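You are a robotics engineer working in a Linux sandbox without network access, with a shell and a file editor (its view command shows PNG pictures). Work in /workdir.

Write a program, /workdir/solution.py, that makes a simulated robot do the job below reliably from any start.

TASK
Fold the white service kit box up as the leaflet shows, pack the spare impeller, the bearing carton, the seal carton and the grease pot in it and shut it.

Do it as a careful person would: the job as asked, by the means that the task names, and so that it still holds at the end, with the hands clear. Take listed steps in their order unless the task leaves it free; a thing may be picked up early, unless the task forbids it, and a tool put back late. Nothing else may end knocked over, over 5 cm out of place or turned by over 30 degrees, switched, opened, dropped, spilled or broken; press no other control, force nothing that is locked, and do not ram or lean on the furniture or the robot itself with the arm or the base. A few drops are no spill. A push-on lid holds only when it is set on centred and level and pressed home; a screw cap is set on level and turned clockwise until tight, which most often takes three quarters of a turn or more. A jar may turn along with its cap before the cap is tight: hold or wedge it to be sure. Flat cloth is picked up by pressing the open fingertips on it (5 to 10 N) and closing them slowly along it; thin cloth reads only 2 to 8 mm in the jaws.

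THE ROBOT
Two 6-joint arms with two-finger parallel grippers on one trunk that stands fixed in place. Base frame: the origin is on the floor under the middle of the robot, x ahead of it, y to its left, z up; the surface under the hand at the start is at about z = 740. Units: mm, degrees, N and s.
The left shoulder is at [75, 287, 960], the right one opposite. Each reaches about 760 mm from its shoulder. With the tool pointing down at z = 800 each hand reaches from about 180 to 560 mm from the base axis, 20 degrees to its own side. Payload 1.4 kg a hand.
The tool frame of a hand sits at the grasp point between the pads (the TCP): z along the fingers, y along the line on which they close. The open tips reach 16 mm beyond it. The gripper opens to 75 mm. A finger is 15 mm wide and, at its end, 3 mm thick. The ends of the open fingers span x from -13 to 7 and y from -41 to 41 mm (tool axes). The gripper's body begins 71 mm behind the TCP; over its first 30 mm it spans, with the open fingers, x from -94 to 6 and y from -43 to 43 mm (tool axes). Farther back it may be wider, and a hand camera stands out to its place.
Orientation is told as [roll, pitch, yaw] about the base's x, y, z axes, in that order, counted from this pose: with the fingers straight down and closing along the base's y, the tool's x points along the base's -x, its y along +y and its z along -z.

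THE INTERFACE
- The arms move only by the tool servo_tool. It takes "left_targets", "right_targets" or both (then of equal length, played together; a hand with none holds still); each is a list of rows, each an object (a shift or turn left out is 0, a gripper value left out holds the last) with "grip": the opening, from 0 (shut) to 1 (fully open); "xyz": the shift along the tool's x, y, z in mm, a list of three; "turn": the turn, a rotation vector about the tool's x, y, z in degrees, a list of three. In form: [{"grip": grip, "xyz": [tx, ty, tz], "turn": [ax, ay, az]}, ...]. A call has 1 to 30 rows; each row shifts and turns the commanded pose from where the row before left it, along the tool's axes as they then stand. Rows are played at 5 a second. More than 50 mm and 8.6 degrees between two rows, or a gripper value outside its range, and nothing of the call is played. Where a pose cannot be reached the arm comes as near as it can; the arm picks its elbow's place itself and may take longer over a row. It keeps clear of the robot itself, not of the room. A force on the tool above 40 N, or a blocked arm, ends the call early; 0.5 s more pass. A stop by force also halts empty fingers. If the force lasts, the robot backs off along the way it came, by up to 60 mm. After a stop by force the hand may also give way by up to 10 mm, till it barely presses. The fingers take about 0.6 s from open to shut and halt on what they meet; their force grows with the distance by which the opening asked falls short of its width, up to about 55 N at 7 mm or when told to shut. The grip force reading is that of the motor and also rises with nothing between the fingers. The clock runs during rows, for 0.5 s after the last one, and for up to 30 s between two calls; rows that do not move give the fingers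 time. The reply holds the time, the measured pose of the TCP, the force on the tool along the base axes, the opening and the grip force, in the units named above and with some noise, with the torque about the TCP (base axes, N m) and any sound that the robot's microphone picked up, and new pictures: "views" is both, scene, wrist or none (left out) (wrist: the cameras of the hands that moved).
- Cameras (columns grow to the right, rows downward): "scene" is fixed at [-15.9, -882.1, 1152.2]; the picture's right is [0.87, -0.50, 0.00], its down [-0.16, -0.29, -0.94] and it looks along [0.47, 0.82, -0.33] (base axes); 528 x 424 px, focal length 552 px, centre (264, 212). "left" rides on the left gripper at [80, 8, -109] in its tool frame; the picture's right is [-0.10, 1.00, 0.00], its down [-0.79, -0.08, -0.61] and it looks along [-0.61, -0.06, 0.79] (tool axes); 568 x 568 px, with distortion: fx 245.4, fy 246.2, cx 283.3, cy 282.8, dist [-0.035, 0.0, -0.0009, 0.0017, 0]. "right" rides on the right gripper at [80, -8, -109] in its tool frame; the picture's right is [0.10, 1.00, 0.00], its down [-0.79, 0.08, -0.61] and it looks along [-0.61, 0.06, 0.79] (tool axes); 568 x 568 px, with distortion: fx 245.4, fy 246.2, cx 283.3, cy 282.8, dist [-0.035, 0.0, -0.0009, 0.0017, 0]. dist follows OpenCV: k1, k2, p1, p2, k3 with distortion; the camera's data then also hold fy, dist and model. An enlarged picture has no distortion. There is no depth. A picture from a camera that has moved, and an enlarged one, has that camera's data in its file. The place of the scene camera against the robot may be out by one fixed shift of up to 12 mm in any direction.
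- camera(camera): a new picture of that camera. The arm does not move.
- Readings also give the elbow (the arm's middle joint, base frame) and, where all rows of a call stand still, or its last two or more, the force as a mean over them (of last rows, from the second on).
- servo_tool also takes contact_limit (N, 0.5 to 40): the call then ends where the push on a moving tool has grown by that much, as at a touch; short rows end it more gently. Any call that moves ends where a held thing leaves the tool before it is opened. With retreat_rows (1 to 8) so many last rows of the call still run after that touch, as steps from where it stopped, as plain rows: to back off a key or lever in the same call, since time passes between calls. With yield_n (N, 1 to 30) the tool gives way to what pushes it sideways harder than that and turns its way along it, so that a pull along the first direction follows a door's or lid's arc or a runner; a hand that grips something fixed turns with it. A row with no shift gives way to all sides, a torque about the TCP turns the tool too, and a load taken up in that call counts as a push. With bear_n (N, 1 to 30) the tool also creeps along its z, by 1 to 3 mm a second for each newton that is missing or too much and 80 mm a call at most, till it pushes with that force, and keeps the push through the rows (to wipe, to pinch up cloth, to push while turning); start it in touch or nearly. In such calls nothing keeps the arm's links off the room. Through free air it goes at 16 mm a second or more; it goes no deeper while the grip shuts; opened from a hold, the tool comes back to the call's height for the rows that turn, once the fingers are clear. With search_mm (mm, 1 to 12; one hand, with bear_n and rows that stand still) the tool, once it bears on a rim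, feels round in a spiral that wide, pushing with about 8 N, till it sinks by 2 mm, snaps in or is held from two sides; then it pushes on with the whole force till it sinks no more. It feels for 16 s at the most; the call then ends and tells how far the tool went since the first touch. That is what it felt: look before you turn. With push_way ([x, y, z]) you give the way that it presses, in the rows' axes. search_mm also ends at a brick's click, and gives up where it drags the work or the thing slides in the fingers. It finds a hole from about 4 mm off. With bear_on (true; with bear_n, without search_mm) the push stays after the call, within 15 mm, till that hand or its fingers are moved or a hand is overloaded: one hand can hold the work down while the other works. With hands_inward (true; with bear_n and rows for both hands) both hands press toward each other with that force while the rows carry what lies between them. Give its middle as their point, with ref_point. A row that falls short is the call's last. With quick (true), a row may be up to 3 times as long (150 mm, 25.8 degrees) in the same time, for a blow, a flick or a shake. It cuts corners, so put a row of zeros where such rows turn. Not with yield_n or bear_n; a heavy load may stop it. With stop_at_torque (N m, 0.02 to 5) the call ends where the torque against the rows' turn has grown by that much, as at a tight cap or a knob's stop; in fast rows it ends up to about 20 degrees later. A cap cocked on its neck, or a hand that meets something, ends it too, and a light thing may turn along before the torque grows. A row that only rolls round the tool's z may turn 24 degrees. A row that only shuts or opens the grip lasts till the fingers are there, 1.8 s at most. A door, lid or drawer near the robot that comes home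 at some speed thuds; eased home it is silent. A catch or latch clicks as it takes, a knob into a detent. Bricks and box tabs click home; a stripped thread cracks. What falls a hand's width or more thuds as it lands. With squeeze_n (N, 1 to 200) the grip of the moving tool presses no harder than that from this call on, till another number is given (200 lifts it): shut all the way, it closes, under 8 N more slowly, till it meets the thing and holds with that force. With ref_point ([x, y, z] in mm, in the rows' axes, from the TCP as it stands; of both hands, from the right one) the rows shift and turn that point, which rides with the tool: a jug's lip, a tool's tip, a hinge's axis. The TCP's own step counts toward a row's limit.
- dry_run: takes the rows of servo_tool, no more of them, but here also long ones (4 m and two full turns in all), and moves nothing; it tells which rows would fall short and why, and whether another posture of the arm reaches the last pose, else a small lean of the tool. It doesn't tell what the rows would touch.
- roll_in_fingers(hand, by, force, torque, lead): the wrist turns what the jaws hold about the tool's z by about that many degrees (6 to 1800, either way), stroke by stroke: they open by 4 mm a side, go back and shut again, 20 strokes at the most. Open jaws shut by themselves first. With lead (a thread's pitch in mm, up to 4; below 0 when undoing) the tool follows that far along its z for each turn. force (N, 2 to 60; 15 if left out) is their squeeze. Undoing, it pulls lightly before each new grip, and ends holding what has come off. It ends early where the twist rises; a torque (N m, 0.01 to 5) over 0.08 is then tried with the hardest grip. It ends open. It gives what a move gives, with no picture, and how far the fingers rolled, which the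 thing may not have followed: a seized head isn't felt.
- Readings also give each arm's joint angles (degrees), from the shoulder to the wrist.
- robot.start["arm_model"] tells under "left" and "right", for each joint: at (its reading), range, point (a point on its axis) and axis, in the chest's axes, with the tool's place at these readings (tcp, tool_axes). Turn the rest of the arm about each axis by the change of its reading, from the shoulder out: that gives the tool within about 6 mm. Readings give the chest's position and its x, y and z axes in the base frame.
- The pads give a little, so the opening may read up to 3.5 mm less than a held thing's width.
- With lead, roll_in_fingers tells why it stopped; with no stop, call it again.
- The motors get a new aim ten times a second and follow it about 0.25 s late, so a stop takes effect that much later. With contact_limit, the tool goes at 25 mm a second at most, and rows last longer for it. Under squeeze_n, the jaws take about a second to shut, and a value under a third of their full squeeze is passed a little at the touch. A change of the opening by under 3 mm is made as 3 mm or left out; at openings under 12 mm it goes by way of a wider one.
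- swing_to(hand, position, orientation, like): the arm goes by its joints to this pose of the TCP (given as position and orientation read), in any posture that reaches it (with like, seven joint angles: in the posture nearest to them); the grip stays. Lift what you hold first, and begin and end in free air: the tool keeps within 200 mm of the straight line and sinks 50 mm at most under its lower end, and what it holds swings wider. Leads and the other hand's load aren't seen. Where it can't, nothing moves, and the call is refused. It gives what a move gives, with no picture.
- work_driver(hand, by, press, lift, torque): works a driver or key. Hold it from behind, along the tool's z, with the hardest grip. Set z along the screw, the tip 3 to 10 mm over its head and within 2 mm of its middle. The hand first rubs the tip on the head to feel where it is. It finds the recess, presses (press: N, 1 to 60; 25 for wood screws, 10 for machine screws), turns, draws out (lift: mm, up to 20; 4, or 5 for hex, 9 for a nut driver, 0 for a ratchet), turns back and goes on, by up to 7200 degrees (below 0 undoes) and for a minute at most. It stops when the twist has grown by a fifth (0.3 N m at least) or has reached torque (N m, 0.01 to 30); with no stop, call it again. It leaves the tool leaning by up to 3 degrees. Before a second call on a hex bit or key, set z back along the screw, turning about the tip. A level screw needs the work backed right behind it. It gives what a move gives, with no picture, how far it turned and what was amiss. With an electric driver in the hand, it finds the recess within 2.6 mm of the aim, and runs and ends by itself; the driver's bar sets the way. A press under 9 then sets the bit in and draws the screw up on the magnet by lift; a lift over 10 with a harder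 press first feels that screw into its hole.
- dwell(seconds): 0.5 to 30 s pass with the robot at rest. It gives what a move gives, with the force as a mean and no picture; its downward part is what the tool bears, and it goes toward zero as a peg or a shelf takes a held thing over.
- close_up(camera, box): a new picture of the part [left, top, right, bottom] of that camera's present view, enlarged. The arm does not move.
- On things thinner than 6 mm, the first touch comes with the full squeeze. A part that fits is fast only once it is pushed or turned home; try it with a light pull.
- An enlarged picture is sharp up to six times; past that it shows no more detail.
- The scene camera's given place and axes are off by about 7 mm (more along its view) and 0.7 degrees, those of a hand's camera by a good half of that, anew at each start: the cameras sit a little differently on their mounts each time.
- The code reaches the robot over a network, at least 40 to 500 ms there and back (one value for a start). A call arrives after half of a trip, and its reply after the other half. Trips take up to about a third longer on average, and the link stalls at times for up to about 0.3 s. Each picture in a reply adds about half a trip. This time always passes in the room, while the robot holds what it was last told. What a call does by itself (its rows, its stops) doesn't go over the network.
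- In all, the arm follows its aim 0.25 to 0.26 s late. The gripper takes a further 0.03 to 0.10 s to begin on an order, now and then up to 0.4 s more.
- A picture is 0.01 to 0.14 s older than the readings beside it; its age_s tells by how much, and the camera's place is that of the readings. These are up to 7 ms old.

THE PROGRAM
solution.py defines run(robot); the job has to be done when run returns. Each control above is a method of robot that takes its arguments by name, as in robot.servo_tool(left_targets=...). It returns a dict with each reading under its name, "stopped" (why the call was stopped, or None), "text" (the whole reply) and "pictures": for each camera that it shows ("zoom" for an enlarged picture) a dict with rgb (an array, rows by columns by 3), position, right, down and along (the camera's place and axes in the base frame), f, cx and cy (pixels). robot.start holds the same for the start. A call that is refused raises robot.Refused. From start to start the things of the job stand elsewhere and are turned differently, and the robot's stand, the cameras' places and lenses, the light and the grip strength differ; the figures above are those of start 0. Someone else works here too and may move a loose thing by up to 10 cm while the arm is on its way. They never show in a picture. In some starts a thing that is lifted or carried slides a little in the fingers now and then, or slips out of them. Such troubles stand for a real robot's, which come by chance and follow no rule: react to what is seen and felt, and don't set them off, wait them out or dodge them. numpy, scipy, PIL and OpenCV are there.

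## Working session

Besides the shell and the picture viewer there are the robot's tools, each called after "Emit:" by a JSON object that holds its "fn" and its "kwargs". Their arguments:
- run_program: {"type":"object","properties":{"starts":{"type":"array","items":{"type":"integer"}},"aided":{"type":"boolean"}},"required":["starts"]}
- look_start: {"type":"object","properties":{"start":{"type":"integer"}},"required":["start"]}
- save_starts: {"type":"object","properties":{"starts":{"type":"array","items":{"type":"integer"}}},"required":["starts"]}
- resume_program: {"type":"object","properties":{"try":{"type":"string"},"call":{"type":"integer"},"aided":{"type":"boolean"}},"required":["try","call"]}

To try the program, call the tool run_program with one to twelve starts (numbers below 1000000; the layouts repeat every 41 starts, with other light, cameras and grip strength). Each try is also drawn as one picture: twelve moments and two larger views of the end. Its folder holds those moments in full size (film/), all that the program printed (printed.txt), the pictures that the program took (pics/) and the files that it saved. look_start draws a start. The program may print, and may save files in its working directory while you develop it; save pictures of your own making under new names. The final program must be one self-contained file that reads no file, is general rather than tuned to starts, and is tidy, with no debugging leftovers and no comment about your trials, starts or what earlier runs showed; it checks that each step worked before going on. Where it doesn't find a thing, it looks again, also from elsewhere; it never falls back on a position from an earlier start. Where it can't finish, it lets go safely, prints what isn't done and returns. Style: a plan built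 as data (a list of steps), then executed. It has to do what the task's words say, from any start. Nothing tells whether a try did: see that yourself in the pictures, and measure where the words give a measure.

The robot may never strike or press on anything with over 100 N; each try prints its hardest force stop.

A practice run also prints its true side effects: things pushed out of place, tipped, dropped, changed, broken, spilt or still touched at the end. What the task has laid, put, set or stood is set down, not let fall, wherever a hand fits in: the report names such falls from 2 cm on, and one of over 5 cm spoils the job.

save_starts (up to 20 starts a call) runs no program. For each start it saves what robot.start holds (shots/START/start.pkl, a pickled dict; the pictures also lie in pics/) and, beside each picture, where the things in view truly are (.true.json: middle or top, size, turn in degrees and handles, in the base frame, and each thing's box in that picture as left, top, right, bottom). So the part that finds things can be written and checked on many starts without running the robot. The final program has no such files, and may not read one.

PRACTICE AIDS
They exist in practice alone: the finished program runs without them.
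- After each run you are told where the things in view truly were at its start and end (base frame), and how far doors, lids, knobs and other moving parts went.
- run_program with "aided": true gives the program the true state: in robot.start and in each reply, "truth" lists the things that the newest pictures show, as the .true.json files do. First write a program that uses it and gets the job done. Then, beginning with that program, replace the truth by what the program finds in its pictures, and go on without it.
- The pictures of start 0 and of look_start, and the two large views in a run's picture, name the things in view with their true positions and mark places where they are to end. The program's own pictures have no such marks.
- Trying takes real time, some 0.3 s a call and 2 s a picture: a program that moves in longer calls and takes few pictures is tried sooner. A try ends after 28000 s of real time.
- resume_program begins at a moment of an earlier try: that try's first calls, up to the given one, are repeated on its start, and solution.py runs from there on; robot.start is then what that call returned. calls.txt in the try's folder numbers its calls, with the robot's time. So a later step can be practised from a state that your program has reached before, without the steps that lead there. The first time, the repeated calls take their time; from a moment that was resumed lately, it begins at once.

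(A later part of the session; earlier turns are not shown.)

View /workdir/runs/079_start2/film.png

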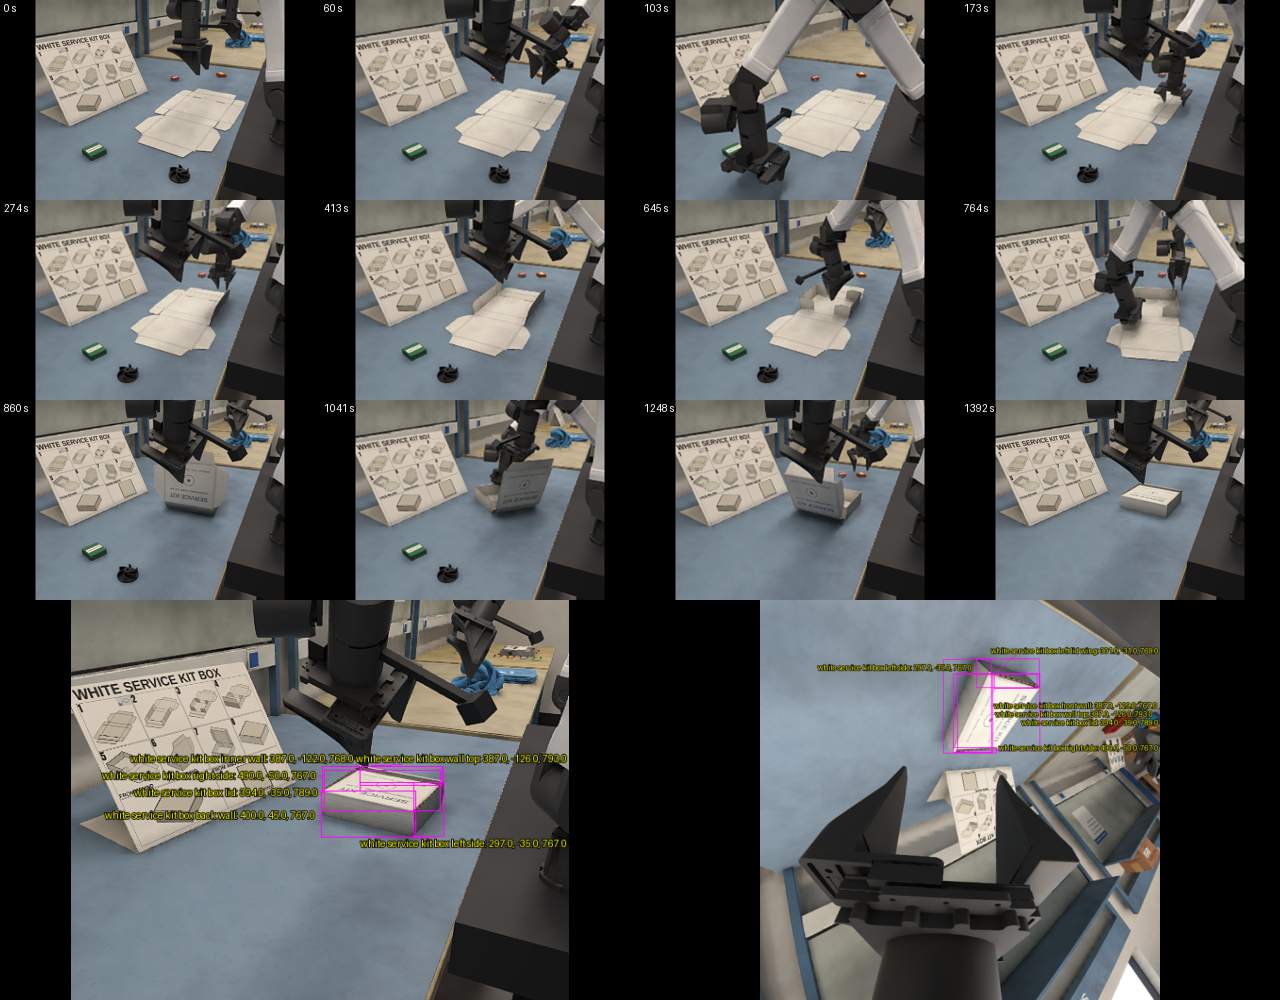

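```bash
cd /workdir; cat src/p5_packing.py src/p6_plan.py
```

```text
# --------------------------------------------------------------------------- keeping track of things

def survey(rig):
    """Find the blank, the bench and the items, and learn the errors of the arms and cameras."""
    views = list(rig.first.values())
    find_blank(rig, views)
    rig.bench = find_bench(views, rig.box)
    for hand in HANDS:
        s, middle, fingers_seen = side_of(hand), rig.box.point([0, 30, 0]), False
        out = unit((middle - shoulder(hand)) * [1, 1, 0])
        near = middle - out * max((middle - shoulder(hand)) @ out - 400, 30) + 110 * Z
        aims = [Aim(np.array([350, -380.0 * s, 950]), turn(Z, -5 * s) @ DOWN @ turn(Y, -25), FULL_OPENING)]
        for heading, pitch, roll, back in ((0, 10, 0, 40), (-60, 25, 20, -10), (60, 25, -25, 20), (0, 40, 0, 30), (80, 15, 25, -20)):
            axes = turn(cross(out, Z), pitch) @ turn(out, roll * s) @ tool_axes(-Z, turn(Z, heading * s) @ -out)
            aims.append(Aim(near - out * back, axes, FULL_OPENING))
        for aim in aims:
            if min(rig.margins(hand, [aim], rig.box).values()) > 3:
                rig.approach(hand, aim)
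                fingers_seen = fingers_seen or rig.belief.see_fingers(rig.view(hand, (170, 130, 400, 360)))
                views.append(rig.view(hand))
                rig.belief.see_box(views[-1])
        rig.park(hand)
    views += look_round(rig)
    for view in views:
        view.eye, view.axes = rig.belief.camera(*view.source, rig.belief.x)
    rig.bench = find_bench(views, rig.box)
    spot_items(rig, views)


def find_blank(rig, views):
    """Try the flat blank either way round; if neither fits, look from the watch posts too."""
    for _ in range(2):
        fits = []
        for yaw in (0, 180):
            belief = deepcopy(rig.belief)
            belief.x[PLACE] = find_box(views, Box((420, 0, yaw), 0 * rig.box.angles), np.arange(yaw - 90, yaw + 90, 6))
            belief.nudged(15, 3)
            fits.append((sum(belief.see_box(copy(view)) or 0 for view in views) / len(views), belief))
        share, belief = max(fits, key=lambda fit: fit[0])
        rig.belief.x[PLACE] = belief.x[PLACE]
        if share > 0.55:
            rig.belief = belief
            for view in views:
                view.eye, view.axes = belief.camera(*view.source, belief.x)
            return
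        rig.bench = find_bench(views, rig.box)
        views = look_round(rig)
    raise Trouble("the blank was not found")


def look_round(rig):
    """Whole pictures from both watch posts and from the fixed camera."""
    for hand in sorted(HANDS, key=lambda hand: -rig.aim[hand].p[2]):
        rig.park(hand)
    return [rig.view(camera) for camera in (*HANDS, "scene")]


def inspect(rig, likely):
    """Measure the box from both watch posts; `likely` gives the creases that may have moved and their likely angles."""
    before, former = rig.box, deepcopy(rig.belief)
    for name, angle in likely.items():
        rig.belief.expect(name, angle, 20)
    rig.belief.nudged(5, 2)
    for hand in sorted(HANDS, key=lambda hand: -rig.aim[hand].p[2]):
        rig.park(hand)
    fits = []
    for reach in (0, 60, 220):
        belief = deepcopy(rig.belief)
        if reach:
            yaws = belief.x[PLACE][2] + np.arange(-1, 1.01, 20 / reach) * reach / 4
            belief.x[PLACE] = find_box(look_round(rig), belief.box, yaws, reach)
        corners = np.r_[belief.box.corners(), Box(belief.box.place, before.angles).corners()]
        views = [rig.close_view(hand, corners, 20) for hand in HANDS]
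        fits.append(fit_box(belief, views, before, list(likely)))
        if fits[-1][0] > 0.7:
            break
    share, belief = max(fits, key=lambda fit: fit[0])
    rig.belief = belief if share > 0.5 else former
    if rig.belief is former:
        raise Trouble("the box can't be made out")


def fit_box(belief, views, before, unsure):
    """Find the box's place by its sure parts, then the unsure creases; returns the share of rim found and the belief."""
    if unsure:
        rough = deepcopy(belief)
        for view in views:
            rough.see_box(view, unsure)
        box = rough.box
        box = find_shape(views, [box, box.folded({name: before.angle(name) for name in unsure})], unsure)
        belief.x[PLACE] = box.place
        for name in unsure:
            belief.expect(name, box.angle(name), 2)
    return np.mean([belief.see_box(view) or 0 for view in views]), belief


def spot_items(rig, views):
    """Note the items that these views show somewhere new."""
    for item in rig.items:
        place = find_item(views, item, rig.bench)
        if place is not None and (item.place is None or norm(place - item.place) > 30):
            item.place = place + Z * CARD * (rig.box.distances(place[None] + CARD * Z).min() < 2)


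def search(rig, item):
    """Look for an item from one place after another."""
    item.place = None
    views = look_round(rig)
    posts = [(hand, x, y, heading) for x, y, heading in ((350, 380, 5), (400, 130, -30), (300, 450, 40)) for hand in HANDS]
    for hand, x, y, heading in posts:
        spot_items(rig, views)
        if item.place is not None:
            return
        s = side_of(hand)
        with suppress(Trouble):
            rig.approach(hand, Aim(np.array([x, -s * y, 960.0]), turn(Z, -s * heading) @ DOWN @ turn(Y, -20), FULL_OPENING))
            views.append(rig.view(hand))
    raise Trouble(f"the {item.name} was not found")


# --------------------------------------------------------------------------- handling the items

SLOTS = list(product((-44, 44), (-32, 30)))     # where the items go: clear of the wings and the flap


def gripping(item, place, heading, pitch, opening, **rest):
    """The fingertips stand on either side of an item, level with its underside."""
    axes = turn(Z, heading) @ DOWN @ turn(Y, -pitch)
    return Aim(place, axes, opening, np.array([lowest_x(axes), 0, TIP]), item=item, **rest)


def taking(item):
    def path(box, heading, pitch):
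        low = gripping(item, item.place, heading, pitch, FULL_OPENING)
        return [low.backed(55).shifted(-12 * low.axes[:, 0]), low.shifted(28 * Z), low]
    return path


def setting(item):
    def path(box, spot, heading, pitch):
        low = gripping(item, np.array(spot), heading, pitch, item.width, bite=12)
        loose = replace(low, opening=min(item.width + 14, FULL_OPENING), bite=0)
        height = 40 + 40 * (spot[2] > TABLE + 1)
        return [low.shifted(height * Z), low, loose, loose.shifted(height * Z)]
    return path


def sight_item(rig, hand, item):
    """Measure an item's place in a close picture; returns by how much it was off."""
    seen = fit_item(rig.close_view(hand, item.corners(), 45), item)
    if seen is None:
        return None
    shift, turned = seen.place - item.place, item.square * ((seen.yaw - item.yaw + 45) % 90 - 45)
    item.place, item.yaw = seen.place, item.yaw + turned
    return norm(shift) + abs(turned) / 2


def plan_shift(rig, item, spots, headings, pitches):
    """The hand, and its ways to take an item and to set it down; a carton is best taken square on."""
    options = []
    for skews in ((0,), (-12, 12), (-24, 24)) if item.square else ((-30, 0, 30),):
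        grips = [item.yaw + quarter + skew for quarter in range(0, 360, 90) for skew in skews]
        for hand, pitch in product(HANDS, pitches):
            takes = rig.rank(taking(item), product(grips, [pitch]), [hand])
            sets = takes and rig.rank(setting(item), product(spots, headings, [pitch]), [hand])
            if sets:
                score = soft_min([takes[0].score, sets[0].score, 14]) - abs(pitch) / 15 - item.square * skews[-1] / 3
                options.append((score, hand, takes[0].way, sets[0].way))
    if not options:
        raise OutOfReach(f"the {item.name} can't be reached")
    return max(options, key=lambda option: option[0])[1:]


def shift_item(rig, item, spots, headings, pitches):
    """Take an item and set it down at one of these spots."""
    for _ in range(7):
        if item.place is None:
            search(rig, item)
        hand, (heading, pitch), (spot, *way) = plan_shift(rig, item, spots, headings, pitches)
        rig.approach(hand, taking(item)(rig.box, heading, pitch)[0])
        yaw, off = item.yaw, sight_item(rig, hand, item)
        if off is None:
            item.place = None
        elif off < 9:
            break
    else:
        raise Trouble(f"the {item.name} can't be made out")
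    _, over, low = taking(item)(rig.box, heading + item.yaw - yaw, pitch)
    rig.go(hand, over, step=15, rest=1)
    rig.go(hand, low.shifted(4 * Z), replace(low, force=-1.5 * Z), step=6, rest=1)
    rise = rig.where(hand)[2] - low.p[2]
    if rise > 13:
        raise Trouble(f"a finger landed on the {item.name}")
    low = low.shifted(max(rise + 0.5, 0) * Z)
    rig.go(hand, low, rest=1)
    rig.held[hand] = held = replace(low, opening=item.width, bite=12)
    rig.go(hand, held, rest=5, squeeze_n=20)
    rig.go(hand, held.shifted(40 * Z), step=10, rest=1)
    if abs(rig.opening(hand) - item.width) > 8:
        raise Trouble(f"the {item.name} is not in the fingers")
    box, spot = rig.box, np.array(spot)
    rig.approach(hand, setting(item)(box, spot, *way)[0])
    if spot[2] > TABLE + 1:
        rig.look(hand)
        spot = rig.box.point(box.local(spot))
    set_down(rig, hand, spot, *way)


def set_down(rig, hand, spot, heading, pitch):
    """Lower the held item until it bears on what is under it, then let go."""
    item = rig.held[hand].item
    above, low, loose, clear = setting(item)(rig.box, spot, heading, pitch)
    rig.go(hand, above, low.shifted(12 * Z), step=10, rest=1)
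    rig.go(hand, replace(low, force=-3 * Z), step=4, rest=2)
    rise = max(rig.where(hand)[2] - low.p[2], 0) * Z
    rig.go(hand, low.shifted(rise), rest=1)
    rig.go(hand, loose.shifted(rise), rest=3, squeeze_n=200)
    del rig.held[hand]
    item.place, item.yaw = low.p, heading
    rig.go(hand, clear, step=12, rest=1)
    if sight_item(rig, hand, item) is None:
        item.place = None


def set_aside(rig, item, places):
    """Put an item on a bare spot that the box, at any of these places, leaves free."""
    spots = rig.bench.spots
    others = [thing.distances(spots) - 75 for thing in rig.items if thing is not item and thing.place is not None]
    free = np.min([Box(place, rig.box.angles).distances(spots).min(0) - 115 for place in places] + others, 0) > 0
    spots = spots[free & (abs(spots[:, 1]) > 380) & (spots[:, 1] * item.place[1] > 0)]
    spots = spots[np.argsort(norm(abs(spots[:, :2]) - [380, 450]))[:4]]
    shift_item(rig, item, list(map(tuple, spots)), range(-90, 91, 30), (-18, 0, 15, 30, 45))


def packed(rig, item):
    return item.place is not None and min(abs(rig.box.local(item.place)[:2] - slot).max() for slot in SLOTS) < 13


def pack(rig, item):
    """Put an item in a free corner of the tray, after first fetching it nearer if need be."""
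    if item.place is None:
        search(rig, item)
    box = rig.box
    spots = [box.point([*slot, CARD]) for slot in SLOTS]
    spots = [tuple(spot) for spot in spots
             if all(thing is item or thing.place is None or thing.distances(spot) > item.width / 2 + 3 for thing in rig.items)]
    own_row = [spot for spot in spots if (spot[1] - box.origin[1]) * item.place[1] > 0]
    for choice in (own_row, spots):
        with suppress(OutOfReach):
            return shift_item(rig, item, choice, box.place[2] + np.arange(0, 360, 90 if item.square else 30), (0, 15))
    set_aside(rig, item, [box.place])


# --------------------------------------------------------------------------- the plan

@dataclass
class Step:
    """One piece of the job, tried until it is seen to be done."""
    name: str
    action: callable
    arguments: tuple
    stance: tuple               # where the box had best lie for it: x, y, yaw
    likely: dict                # the creases that it moves, and where they should come to rest
    done: callable
    tries: int = 4


def at_least(*bounds):
    """A check that creases, given as pairs of name and angle, have reached these angles."""
    return lambda rig: all(rig.box.angle(name) >= angle for name, angle in bounds)


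def make_plan(rig):
    """The leaflet's steps, the packing and the shutting, for the way round that the blank lies."""
    lid_on_right = cosd(rig.box.place[2]) < 0
    near, far = ("right", "left") if lid_on_right else ("left", "right")

    def stance(x, y, yaw=180, inland=75):
        x = max(x, rig.bench.edge + inland)
        return (x, y, yaw) if lid_on_right else (x, -y, 180 - yaw)

    def lift(side, action, arguments, place, rest):
        return Step(f"lift the {side}", action, (side, *arguments), place, {side: rest}, at_least((side, 6.5)), tries=8)

    def fold(side, place):
        ears = {side.replace("side", ear): -4 for ear in ("front ear", "back ear")}
        return Step(f"fold the {side} up", fold_over, (side, 149), place, {side: 85, **ears}, at_least((side, 81)))

    near_side, far_side = near + " side", far + " side"
    close, roomy, middle, turned = stance(364, 30, inland=48), stance(420, 35, inland=125), stance(385, 25, inland=60), stance(375, 15, 162)
    place = find_stance(imagined(rig, rig.box.folded({near_side: 10})), fold(near_side, roomy))
    if place is not None:
        plan = [lift(near_side, lift_edge, (), tuple(place), 9), fold(near_side, tuple(place)),
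                lift(far_side, tip_up, (42,), close, 18), fold(far_side, close)]
    else:       # the leaflet stands so near that the far side has to be out of the way first
        plan = [lift(far_side, raise_edge, (26, far_side, 9.5), close, 11), fold(far_side, close),
                lift(near_side, tip_up, (42,), roomy, 18), fold(near_side, roomy)]
    for end, side in product(("front", "back"), (far, near)):
        ear = f"{side} {end} ear"
        plan.append(Step(f"fold the {ear} in", twist_ear, (ear,), middle, {ear: 92, side + " side": 85}, at_least((ear, 86))))
    plan += [
        Step("lift the front wall", raise_edge, ("front wall", 50, "inner wall", 7), middle,
             {"front wall": 22, "wall top": 2, "inner wall": 2}, at_least(("front wall", 8))),
        Step("roll the front wall into its slots", roll_front, (), middle,
             {"front wall": 90, "wall top": 81, "inner wall": 98, near_side: 89, far_side: 89}, at_least(("front wall", 84))),
        Step("lift the back wall", tip_up, ("back wall", 58), turned, {"back wall": 22, "lid": 0}, at_least(("back wall", 12))),
        Step("fold the back wall up", swing_lid, (), turned, {"back wall": 48, "lid": 42}, at_least(("back wall", 36), ("lid", 25)))]
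    for wing in (near + " wing", far + " wing"):
        plan.append(Step(f"fold the {wing} in", twist_wing, (wing,), stance(415, 30, 140),
                         {wing: 88, "back wall": 46, "lid": 40}, at_least((wing, 84))))
    last = stance(382, 20, 184)
    plan.append(Step("fold the flap in", twist_flap, (), last, {"flap": 54, "back wall": 42, "lid": 34}, at_least(("flap", 46))))
    for item in rig.items:
        plan.append(Step(f"pack the {item.name}", pack, (item,), None, {}, lambda rig, item=item: packed(rig, item), tries=6))
    plan.append(Step("shut the lid", shut_lid, (), last, {"back wall": 89, "lid": 90, "flap": 84}, at_least(("back wall", 84), ("lid", 85))))
    return plan


def leaflet_gap(rig, place):
    corners = Box(place, rig.box.angles).corners()
    return rig.bench.leaflet_room(np.r_[corners, (corners + np.roll(corners, 1, 0)) / 2]).min()


def imagined(rig, box):
    """A double of the rig for thinking steps through with the box like this."""
    double = copy(rig)
    double.belief, double.rehearsing = deepcopy(rig.belief), True
    double.belief.x[PLACE], double.belief.x[ANGLES] = box.place, box.angles
    return double


def feasible(rig, place, step):
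    """Whether the arms could do a step with the box at that place."""
    try:
        step.action(imagined(rig, Box(place, rig.box.angles)), *step.arguments)
    except Rehearsed:
        return True
    except OutOfReach:
        return False


STANCE_SPREAD = np.array([12, 35, 7.0])     # x, y and yaw: how far the box may lie from a stance


def find_stance(rig, step):
    """The place nearest to a step's stance at which the box has room and the arms can do it, or None."""
    there = abs(change_to(rig.box, step.stance) / STANCE_SPREAD).max() < 1 and leaflet_gap(rig, rig.box.place) > 8
    offsets = sorted(grid(range(-4, 5), range(-4, 5), range(-4, 5)).reshape(-1, 3), key=norm)
    places = (place for place in step.stance + offsets * STANCE_SPREAD if leaflet_gap(rig, place) > 18 and place[0] > rig.bench.edge + 42)
    return next((place for place in [rig.box.place] * int(there) + list(islice(places, 80)) if feasible(rig, place, step)), None)


def make_room(rig, places):
    """Set aside the items that the box would come near at any of these places."""
    spot_items(rig, look_round(rig))
    for item in rig.items:
        if item.place is None:
            search(rig, item)
        if not packed(rig, item) and min(Box(place, rig.box.angles).distances(item.place[None]).min() for place in places) < 75:
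            set_aside(rig, item, places)


def move_box(rig, goal):
    """Bring the box toward a goal: in one go if it can be, else as far as the leaflet and the arms allow."""
    start, change = rig.box.place, change_to(rig.box, goal)
    make_room(rig, [start + change * share for share in np.linspace(0, 1, 6)])
    least = min(leaflet_gap(rig, start) - 2, 10)
    for part in ((1, 1, 1), (0.5, 0.5, 0.5), (1, 1, 0), (0, 0, 1), (0, 1, 0), (1, 0, 0), (0.25, 0.25, 0.25)):
        worthwhile = abs(change * part / STANCE_SPREAD).max() > 0.25
        if worthwhile and all(leaflet_gap(rig, start + change * part * share) > least for share in np.linspace(0.1, 1.1, 6)):
            for action in (carry, drag)[:1 + (rig.box.angle("back wall") < 5 and rig.box.angle("front wall") < 5)]:
                with suppress(OutOfReach):
                    return action(rig, start + change * part)
    raise Trouble("the box can't be moved to where it is needed")


def take_stance(rig, step):
    """Move the box until the step can be done where it lies."""
    goal = find_stance(rig, step)
    if goal is None:
        raise Trouble("there is no place for the box at which that can be done")
    for _ in range(6):
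        off = abs(change_to(rig.box, goal) / STANCE_SPREAD).max()
        if off < 0.25 or (off < 0.8 and feasible(rig, rig.box.place, step)):
            return
        move_box(rig, goal)
        inspect(rig, {})


def let_go(rig):
    """After trouble: take the load off both hands, set down what is held, open and draw back."""
    with suppress(Trouble):
        rig.move({hand: [rig.here(hand)] for hand in HANDS})
    for hand, held in list(rig.held.items()):
        with suppress(Trouble):
            if rig.opening(hand) > held.opening - 15:
                rig.travel(hand, held.shifted(40 * Z))
                set_down(rig, hand, held.p, atand(-held.axes[0, 1], held.axes[1, 1]), np.degrees(np.arcsin(-held.axes[2, 0])))
        if rig.held.pop(hand, None):
            held.item.place = None
    for hand in sorted(HANDS, key=lambda hand: -rig.where(hand)[2]):
        with suppress(Trouble):
            loose = replace(rig.here(hand), opening=min(rig.opening(hand) + 14, FULL_OPENING), bite=0)
            rig.go(hand, loose, rest=2, squeeze_n=200)
            rig.go(hand, loose.backed(25), loose.backed(45).shifted(15 * Z))


def perform(rig, step):
    """Try a step until it is seen to be done; returns whether it is."""
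    rig.caution = dict.fromkeys(rig.caution, 0)
    for _ in range(step.tries):
        if step.done(rig):
            return True
        for part in ("act", "check"):
            try:
                if part == "check":
                    inspect(rig, step.likely)
                    continue
                if step.stance:
                    take_stance(rig, step)
                step.action(rig, *step.arguments)
            except Trouble as trouble:
                print(f"{step.name}: {trouble}")
                let_go(rig)
    return step.done(rig)


def run(robot):
    rig = Rig(robot)
    survey(rig)
    plan = make_plan(rig)
    for k, step in enumerate(plan):
        if not perform(rig, step):
            print("Not done:", ", ".join(step.name for step in plan[k:]))
            return
    print("The box is folded, packed and shut.")
```

```bash
cd /workdir; cat src/p3_motion.py
```

```text
# --------------------------------------------------------------------------- moving

LEAST_GAP = 9.0     # mm between the two arms


@dataclass
class Aim:
    """A wish for one hand: its point `at` (tool frame) is at p and exerts this force and torque."""
    p: np.ndarray
    axes: np.ndarray
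    opening: float
    at: np.ndarray = field(default_factory=lambda: TIP * Z)
    force: np.ndarray = field(default_factory=lambda: np.zeros(3))
    torque: np.ndarray = field(default_factory=lambda: np.zeros(3))
    bite: float = 0.0       # the fingers are told to close this much farther than `opening`
    shape: dict = field(default_factory=dict)       # the creases' angles expected by then
    touching: tuple = ()    # the panels that the fingers may touch
    item: Item = None       # the thing that the fingers are after

    @property
    def tcp(self):
        return self.p - apply(self.axes, self.at)

    def shifted(self, by):
        return replace(self, p=self.p + by)

    def eased(self):
        return replace(self, force=np.zeros(3), torque=np.zeros(3))

    def backed(self, by):
        """The same pose drawn back along the fingers, without force."""
        return self.eased().shifted(-by * self.axes[:, 2])

    def toward(self, other, share):
        def mix(name):
            return getattr(self, name) + (getattr(other, name) - getattr(self, name)) * share
        axes = self.axes @ spin(rotvec(self.axes.T @ other.axes) * share)
        return Aim(mix("p"), axes, mix("opening"), mix("at"), mix("force"), mix("torque"), mix("bite"))


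def other(hand):
    return HANDS[1 - HANDS.index(hand)]


def stacked(aims):
    """Many aims as one, with arrays for its numbers."""
    return Aim(*(np.array([getattr(aim, name) for aim in aims], float) for name in ("p", "axes", "opening", "at", "force", "torque")))


def soft_min(margins):
    return -6 * np.log(sum(np.exp(-np.maximum(margin, -600) / 6) for margin in margins))


@dataclass
class Option:
    """One way to make a move, with a score that grows with its margins."""
    score: float
    hand: str
    way: tuple
    aims: list


class Rig:
    """The robot with what is believed about it: moves are wished in true coordinates."""

    def __init__(self, robot):
        self.robot, self.reply, self.belief = robot, robot.start, Belief()
        self.command, self.wished, self.heading, self.aim, self.grip = {}, {}, {}, {}, {}
        self.bench, self.items = None, deepcopy(KIT)
        self.held = {}          # by hand, the aim at which it took the thing that it holds
        self.rehearsing = False
        self.heard = ""
        self.caution = {"other arm": 0, "body": 0}      # mm kept in addition from what the robot has refused to come near
        self.adrift = set()     # hands whose commanded pose is known only roughly
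        for hand in HANDS:
            self.forget_command(hand)
            self.grip[hand] = FULL_OPENING
        self.first = {}         # the cameras' first views, which tell how each sits and tints
        for camera, picture in robot.start["pictures"].items():
            self.first[camera] = self.view(camera, picture=picture)

    @property
    def box(self):
        return self.belief.box

    # readings

    def read_pose(self, hand):
        angles = Rotation.from_euler("xyz", self.reply[hand + "_orientation"], degrees=True)
        return np.array(self.reply[hand + "_position"], float), angles.as_matrix() @ DOWN

    def opening(self, hand):
        return self.reply[hand + "_gripper_width"]

    def felt(self, hand):
        """The force with which the tool pushes on its surroundings."""
        return -np.array(self.reply[hand + "_wrist_force"], float)

    def link_angles(self, hand):
        """The joint readings corrected for flex and backlash."""
        q = joints_for(hand, *self.read_pose(hand))
        links, lead = chain(hand, q), joints_for(hand, *self.command[hand]) - q
        band = friction(links)
        load = weight_torque(links) - (lead - np.clip(lead, -band, band)) * STIFFNESS
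        return q + FLEX * load - BACKLASH * np.clip(lead / 0.3, -1, 1)

    def pose(self, hand):
        return self.belief.true_pose(hand, self.link_angles(hand))

    def where(self, hand, at=None):
        p, axes = self.pose(hand)
        return p + axes @ (self.aim[hand].at if at is None else at)

    def here(self, hand):
        """An aim for the pose that the hand has now, without any force."""
        return Aim(self.where(hand), self.pose(hand)[1], self.opening(hand), self.aim[hand].at, bite=self.aim[hand].bite)

    def capsules(self, hand):
        return arm_capsules(hand, self.link_angles(hand) + self.belief.x[SLOT[hand]][:6], self.opening(hand))

    # pictures

    def view(self, camera, window=None, picture=None):
        """A picture, or an enlarged part of one, with its camera's true pose."""
        if picture is None and window is None:
            picture = self.robot.camera(camera=camera)["pictures"][camera]
        elif picture is None:
            picture = self.robot.close_up(camera=camera, box=[int(c) for c in window])["pictures"]["zoom"]
        view = View(picture)
        p, axes = (np.zeros(3), np.eye(3)) if camera == "scene" else self.read_pose(camera)
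        q = None if camera == "scene" else self.link_angles(camera)
        view.source = camera, q, (axes.T @ (view.eye - p), axes.T @ view.axes)
        view.eye, view.axes = self.belief.camera(*view.source, self.belief.x)
        view.table = self.first[camera].table if camera in self.first else view.table_tints()
        view.mark_arms(np.array([self.capsules(hand) for hand in HANDS]))
        return view

    def close_view(self, hand, points, spare):
        """An enlarged picture of these points from a hand's camera."""
        lens = copy(self.first[hand])
        lens.eye, lens.axes = self.belief.camera(hand, self.link_angles(hand), lens.source[2], self.belief.x)
        return self.view(hand, lens.window(points, spare))

    def look(self, hand):
        """Refine the box's place against a hand, and notice if it isn't there."""
        share = self.belief.see_box(self.view(hand))
        if share is not None and share < 0.4:
            raise Trouble("the box is not where it was")

    # commands

    def forget_command(self, hand, command=None):
        """Start afresh from where the hand is; the robot now commands this pose, or else the measured one."""
        self.command[hand] = command or self.read_pose(hand)
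        self.wished[hand], self.heading[hand] = joints_for(hand, *self.command[hand]), np.zeros(6)
        bite = self.aim[hand].bite if hand in self.aim else 0
        p, axes = self.pose(hand)
        self.aim[hand] = Aim(p + axes[:, 2] * TIP, axes, self.opening(hand), bite=bite)

    def posture(self, hand, aim):
        """The link angles for an aim, their chain, and the joint torques that its push takes."""
        q = self.belief.link_angles(hand, aim.tcp, aim.axes)
        links = chain(hand, q)
        return q, links, apply(cross(links[2], aim.p[..., None, :] - links[3]), aim.force) / 1000 + apply(links[2], aim.torque)

    def command_for(self, hand, aim):
        """The pose to command so that the soft, sticky joints bring the tool to the aim."""
        q, links, push = self.posture(hand, aim)
        self.heading[hand] = np.clip(self.heading[hand] + (q - self.wished[hand]) / 0.15, -1, 1)
        self.wished[hand] = q
        lead = friction(links) * self.heading[hand] - RESTING_BIAS + push / STIFFNESS
        q = q - FLEX * (weight_torque(links) - push) + BACKLASH * np.clip(lead / 0.3, -1, 1) + lead
        if joint_room(q) < -3:
            raise Trouble(f"the {hand} arm can't reach {aim.p.round()}")
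        return chain(hand, np.clip(q, LIMITS[:, 0] + 0.3, LIMITS[:, 1] - 0.3))[:2]

    def move(self, paths, step=10.0, swing=4.0, rest=0, rows_per_call=30, **options):
        """Lead hands through lists of aims, with at most `step` mm and `swing` degrees to a row."""
        saved = dict(self.wished), dict(self.heading)
        poses = {hand: [] for hand in paths}
        last = dict(self.aim)
        try:
            for stage in zip(*paths.values()):
                count = 1
                for hand, aim in zip(paths, stage):
                    before = last[hand]
                    count = max(count, norm(aim.tcp - before.tcp) / step, norm(aim.force - before.force) / 4,
                                norm(rotvec(before.axes.T @ aim.axes)) / swing, abs(aim.opening - before.opening) / 25)
                count = int(np.ceil(count - 1e-3))
                for hand, aim in zip(paths, stage):
                    between = [last[hand].toward(aim, k / count) for k in range(1, count + 1)]
                    poses[hand] += [(*self.command_for(hand, a), max(a.opening - a.bite, 0)) for a in between]
                    last[hand] = aim
        except Trouble:
            self.wished, self.heading = saved
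            raise
        self.aim = last
        self.play({hand: path + path[-1:] * rest for hand, path in poses.items()}, rows_per_call, **options)

    def play(self, poses, rows_per_call, persist=False, **options):
        """Send commanded poses as rows; with persist, go on when the card slips from the fingers."""
        rows, stages = {hand: [] for hand in poses}, []
        before = dict(self.command)
        for k, stage in enumerate(zip(*poses.values())):
            steps = {hand: (p - self.command[hand][0], rotvec(self.command[hand][1].T @ axes))
                     for hand, (p, axes, _) in zip(poses, stage)}
            count = int(max(max(norm(shift) / 49, norm(angle) / 8.5) for shift, angle in steps.values())) + 1
            stages += [k] * count
            for hand, (p, axes, grip) in zip(poses, stage):
                (shift, angle), now = steps[hand], self.command[hand][1]
                for _ in range(count):
                    row = {"xyz": (now.T @ shift / count).tolist(), "turn": (angle / count).tolist()}
                    if abs(grip - self.grip[hand]) > 0.05:
                        row["grip"], self.grip[hand] = float(np.clip(grip / FULL_OPENING, 0, 1)), grip
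                    rows[hand].append(row)
                    now = now @ spin(angle / count)
                self.command[hand] = p, axes
        for first in range(0, len(stages), rows_per_call):
            targets = {hand + "_targets": part[first:first + rows_per_call] for hand, part in rows.items()}
            self.reply = self.robot.servo_tool(**targets, **options)
            stop, short = self.reply["stopped"], "short" in self.reply["text"]
            self.heard += " ".join(re.findall(r"heard:.*", self.reply["text"]))
            if not stop and not short:
                continue
            self.adrift.update(HANDS if stop else poses)
            self.caution = {name: room + 8 * (name in self.reply["text"]) for name, room in self.caution.items()}
            row = re.search(r"row (\d+)", stop or self.reply["text"])
            k = stages[first + int(row.group(1)) - 1] if row else stages[first]
            if persist and "left the tool" in (stop or ""):
                count = len(poses[hand]) - k
                left = {h: poses[h][k:] if h in poses else [(*before[h], self.grip[h])] * count for h in HANDS}
                self.command = {h: self.read_pose(h) for h in HANDS}
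                self.grip.update(dict.fromkeys(poses, -1))
                return self.play(left, rows_per_call, persist - 1, **options)
            for hand in HANDS if stop else poses:
                self.forget_command(hand, None if stop else poses[hand][k - 1][:2] if k else before[hand])
                self.grip[hand] = -1
            raise Trouble(stop or "a move fell short")

    def wait(self, seconds):
        self.reply = self.robot.dwell(seconds=seconds)

    def go(self, hand, *aims, **options):
        self.move({hand: list(aims)}, **options)

    def track(self, hand, aims, most=30, **options):
        """Go from aim to aim against a load that is only roughly known, making up for what the hand was off."""
        trim = np.zeros(3)
        for aim in aims:
            self.go(hand, aim.shifted(trim), **options)
            trim = trim + 0.7 * (aim.p - self.where(hand))
            trim *= most / max(norm(trim), most)
        return trim

    def land(self, aims):
        """Set fingertips down lightly at their aims, then press where they have come to rest."""
        self.move({hand: [aim.eased().shifted(10 * Z)] for hand, aim in aims.items()}, step=15)
        self.move({hand: [replace(aim.eased(), force=-2 * Z)] for hand, aim in aims.items()}, step=4, rest=1)
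        off = {hand: self.where(hand) - aim.p for hand, aim in aims.items()}
        self.move({hand: [aim.shifted(off[hand])] for hand, aim in aims.items()})
        return off

    # travel through free air

    def room(self, hand, q, opening, others, box):
        """How far the arm at these sets of angles keeps from the robot, the table, the box and the leaflet."""
        segments = arm_capsules(hand, q, opening)
        points = beads(segments)
        balls = np.min([points[..., 2] - BEAD_RADII - TABLE - 10, self.bench.leaflet_room(points) - BEAD_RADII + 20,
                        box.clearances(points, BEAD_RADII, False)], 0)
        return np.min([body_room(segments) - self.caution["body"], arm_gaps(segments, others) - 10 - self.caution["other arm"],
                       balls.min(-1), 4 * joint_room(q) + 10], 0)

    def route(self, hand, start, goal, opening):
        """Joint angles that lead from start to goal clear of everything."""
        others, box = self.capsules(other(hand)), self.box
        ends = np.array([start, goal])
        at_ends = np.maximum(self.room(hand, ends, opening, others, box) - 2, -15)

        def clear(a, b):
            q = np.linspace(a, b, int(abs(b - a).max() / 2.5) + 2)
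            need = (at_ends + abs(q[:, None] - ends).max(2) * 0.6).min(1)
            return (self.room(hand, q, opening, others, box) >= np.minimum(need, 22)).all()

        def raised(q, by):
            p, axes = chain(hand, q)[:2]
            return np.clip(joints_for(hand, p + by * Z, axes), LIMITS[:, 0] + 5, LIMITS[:, 1] - 5)

        if clear(start, goal):
            return [start, goal]
        random = np.random.default_rng(0)
        for attempt in range(150):
            lift, scatter = (30, 70, 120, 180)[attempt % 4], min(attempt // 4, 6) * np.array([4, 2, 2, 4, 4, 6])
            path = [start] + [raised(q + random.normal(size=6) * scatter, lift) for q in (start, goal)] + [goal]
            if all(clear(a, b) for a, b in zip(path, path[1:])):
                return path
        raise Trouble(f"no free way for the {hand} arm")

    def travel(self, hand, aim):
        """Go to an aim through free air."""
        offsets = self.belief.x[SLOT[hand]][:6]
        if hand in self.adrift:
            self.forget_command(hand)
            self.reply = self.robot.swing_to(hand=hand, position=self.reply[hand + "_position"],
                                             orientation=self.reply[hand + "_orientation"])
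            self.adrift.discard(hand)
        start, goal = (self.belief.link_angles(hand, a.tcp, a.axes) for a in (self.aim[hand], aim))
        path = self.route(hand, start + offsets, goal + offsets, aim.opening)
        aims = []
        for a, b in zip(path, path[1:]):
            count = int(abs(b - a).max() / 5) + 1
            for k in range(1, count + 1):
                p, axes = self.belief.true_pose(hand, a + (b - a) * k / count - offsets)
                aims.append(replace(aim, p=p + axes @ aim.at, axes=axes))
        self.go(hand, *aims[:-1], aims[-1].toward(aim, 1), step=45, swing=8, rest=1)

    def park(self, hand):
        """Go to the watch post: clear of the work, with the whole box in view."""
        s = side_of(hand)
        post = Aim(np.array([280, -320.0 * s, 1000]), turn(Z, 15 * s) @ turn(X, 32 * s) @ DOWN @ turn(Y, -25), FULL_OPENING, 0 * Z)
        if norm(self.aim[hand].tcp - post.tcp) > 1:
            self.travel(hand, post)

    def approach(self, hand, aim, sweep=None):
        """Travel to an aim; the other arm first makes way if it stands in the room needed."""
        if self.rehearsing:
            raise Rehearsed
        sweep = self.sweep(hand, [aim]) if sweep is None else sweep
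        if arm_room(sweep, self.capsules(other(hand))) < 35:
            self.park(other(hand))
        try:
            self.travel(hand, aim)
        except Trouble:
            self.park(other(hand))
            self.travel(hand, aim)

    # choosing among the ways to do a thing

    def filled(self, hand, aim):
        """The capsules that an arm fills at these aims, both truly and as commanded."""
        q, links, push = self.posture(hand, aim)
        commanded = q + push * (FLEX + 1 / STIFFNESS) + friction(links) * np.tanh(2 * push)
        return arm_capsules(hand, np.array([q + self.belief.x[SLOT[hand]][:6], commanded]), aim.opening), commanded

    def sweep(self, hand, aims):
        """The capsules that an arm fills on its way through these aims."""
        steps = aims[:1]
        for a, b in zip(aims, aims[1:]):
            count = int(max(norm(b.tcp - a.tcp) / 30, norm(rotvec(a.axes.T @ b.axes)) / 13)) + 1
            steps += [a.toward(b, k / count) for k in range(1, count + 1)]
        return self.filled(hand, stacked(steps))[0]

    def margins(self, hand, aims, box):
        """By how much each aim keeps from each limit, in about comparable units."""
        aim = stacked(aims)
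        q, links, push = self.posture(hand, aim)
        segments, commanded = self.filled(hand, aim)
        points = beads(segments[0])
        shaft = apply(points - aim.tcp[:, None], aim.axes[..., 2]) < -12
        card, things, groups = np.zeros(len(aims)), np.full(len(aims), np.inf), {}
        for k, one in enumerate(aims):
            groups.setdefault((tuple(one.shape.items()), one.touching, one.item), []).append(k)
        for (shape, touching, item), group in groups.items():
            bent, ignored = box.folded(dict(shape)), ON_FINGER[:, None] & np.isin(list(INDEX), touching)
            card[group] = np.where(shaft[group], bent.clearances(points[group], BEAD_RADII, ignored), np.inf).min(1)
            if item:
                rest = [thing.distances(points[group]) - BEAD_RADII for thing in self.items if thing.name != item.name and thing.place is not None]
                things[group] = np.min([bent.clearances(points[group], BEAD_RADII, np.arange(len(PANELS)) == 0) + 6, *rest], (0, 2))
        return {
            "joints": np.minimum(joint_room(q), joint_room(commanded)),
            "load": 40 * (1 - abs(push) / MOST_TORQUE).min(1),
            "lag": (MOST_LAG - norm(chain(hand, commanded)[0] - links[0])) / 2,
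            "body": (body_room(segments).min(0) - 6 - self.caution["body"]) / 1.5,
            "leaflet": (self.bench.leaflet_room(points) - BEAD_RADII).min(1) / 1.5,
            "table": 2 * (np.where(shaft, points[..., 2] - BEAD_RADII, np.inf).min(1) - TABLE),
            "edge": np.where(aim.force[:, 2] < -9, (aim.p[:, 0] - self.bench.edge - 15) / 1.5, np.inf),
            "card": 6 + 2 * card,
            "things": 3 + things}

    def rank(self, path, ways, hands=HANDS):
        """The feasible ways to call path(box, *way), as options with the best first."""
        box, options = self.box, []
        paths = [(way, path(box, *way)) for way in ways]
        if not paths:
            return []
        whole = stacked([aim for _, aims in paths for aim in aims])
        for hand in hands:
            reach = joint_room(self.belief.link_angles(hand, whole.tcp, whole.axes)).reshape(len(paths), -1).min(1)
            chosen = [entry for entry, room in zip(paths, reach) if room > 0]
            for first in range(0, len(chosen), 100):
                batch = chosen[first:first + 100]
                margins = self.margins(hand, [aim for _, aims in batch for aim in aims], box)
                least = np.reshape(list(margins.values()), (len(margins), len(batch), -1)).min(2)
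                options += [Option(score, hand, *entry) for score, worst, entry in zip(soft_min(least), least.min(0), batch) if worst > 0]
        return sorted(options, key=lambda option: -option.score)

    def choose(self, path, ways):
        """The hand and the way that suit a one-handed move best."""
        options = self.rank(path, ways)
        if not options:
            raise OutOfReach("neither arm can do that where things lie")
        return options[0].hand, options[0].way

    def choose_pair(self, path, ways, helping, helps, margin):
        """The best hand and way for a move, and the best way for the other hand to help."""
        options, helps, best = self.rank(path, ways), list(helps), (-np.inf,)
        least = LEAST_GAP + self.caution["other arm"]
        for hand in HANDS:
            workers = [option for option in options if option.hand == hand][:24]
            helpers = self.rank(helping, helps, [other(hand)]) if workers else []
            if not helpers:
                continue
            holds, scores = stacked([helper.aims[0] for helper in helpers]), np.array([helper.score for helper in helpers])
            posts, sweeps = self.filled(other(hand), holds)[0][1], {}
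            for worker in workers:
                sweep, joint = self.sweep(hand, worker.aims), margin(stacked(worker.aims), holds)
                hopeful = np.flatnonzero((joint > 0) & (soft_min([worker.score, scores, joint]) > best[0] + 0.3))
                nearest = sweep[1, np.argsort(norm(sweep[1, :, 0, 0] - holds.p.mean(0)))[[0, sweep.shape[1] // 3]]]
                gaps = arm_gaps(posts[hopeful, None], nearest, 2 * len(FINGER)).min(1) - least
                bounds = soft_min([worker.score, scores[hopeful], joint[hopeful], gaps / 2])
                for bound, k in sorted(zip(bounds[gaps > 0], hopeful[gaps > 0]), reverse=True)[:40]:
                    if bound < best[0] + 0.3:
                        break
                    if k not in sweeps:
                        sweeps[k] = self.sweep(other(hand), helpers[k].aims)
                    gap = arm_room(sweep, sweeps[k]) - least
                    if gap > 0:
                        best = max(best, (soft_min([worker.score, scores[k], joint[k], gap / 2]), hand, worker.way, helpers[k].way))
        if len(best) == 1:
            raise OutOfReach("the arms can't do that together where the box lies")
        return best[1:]
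```

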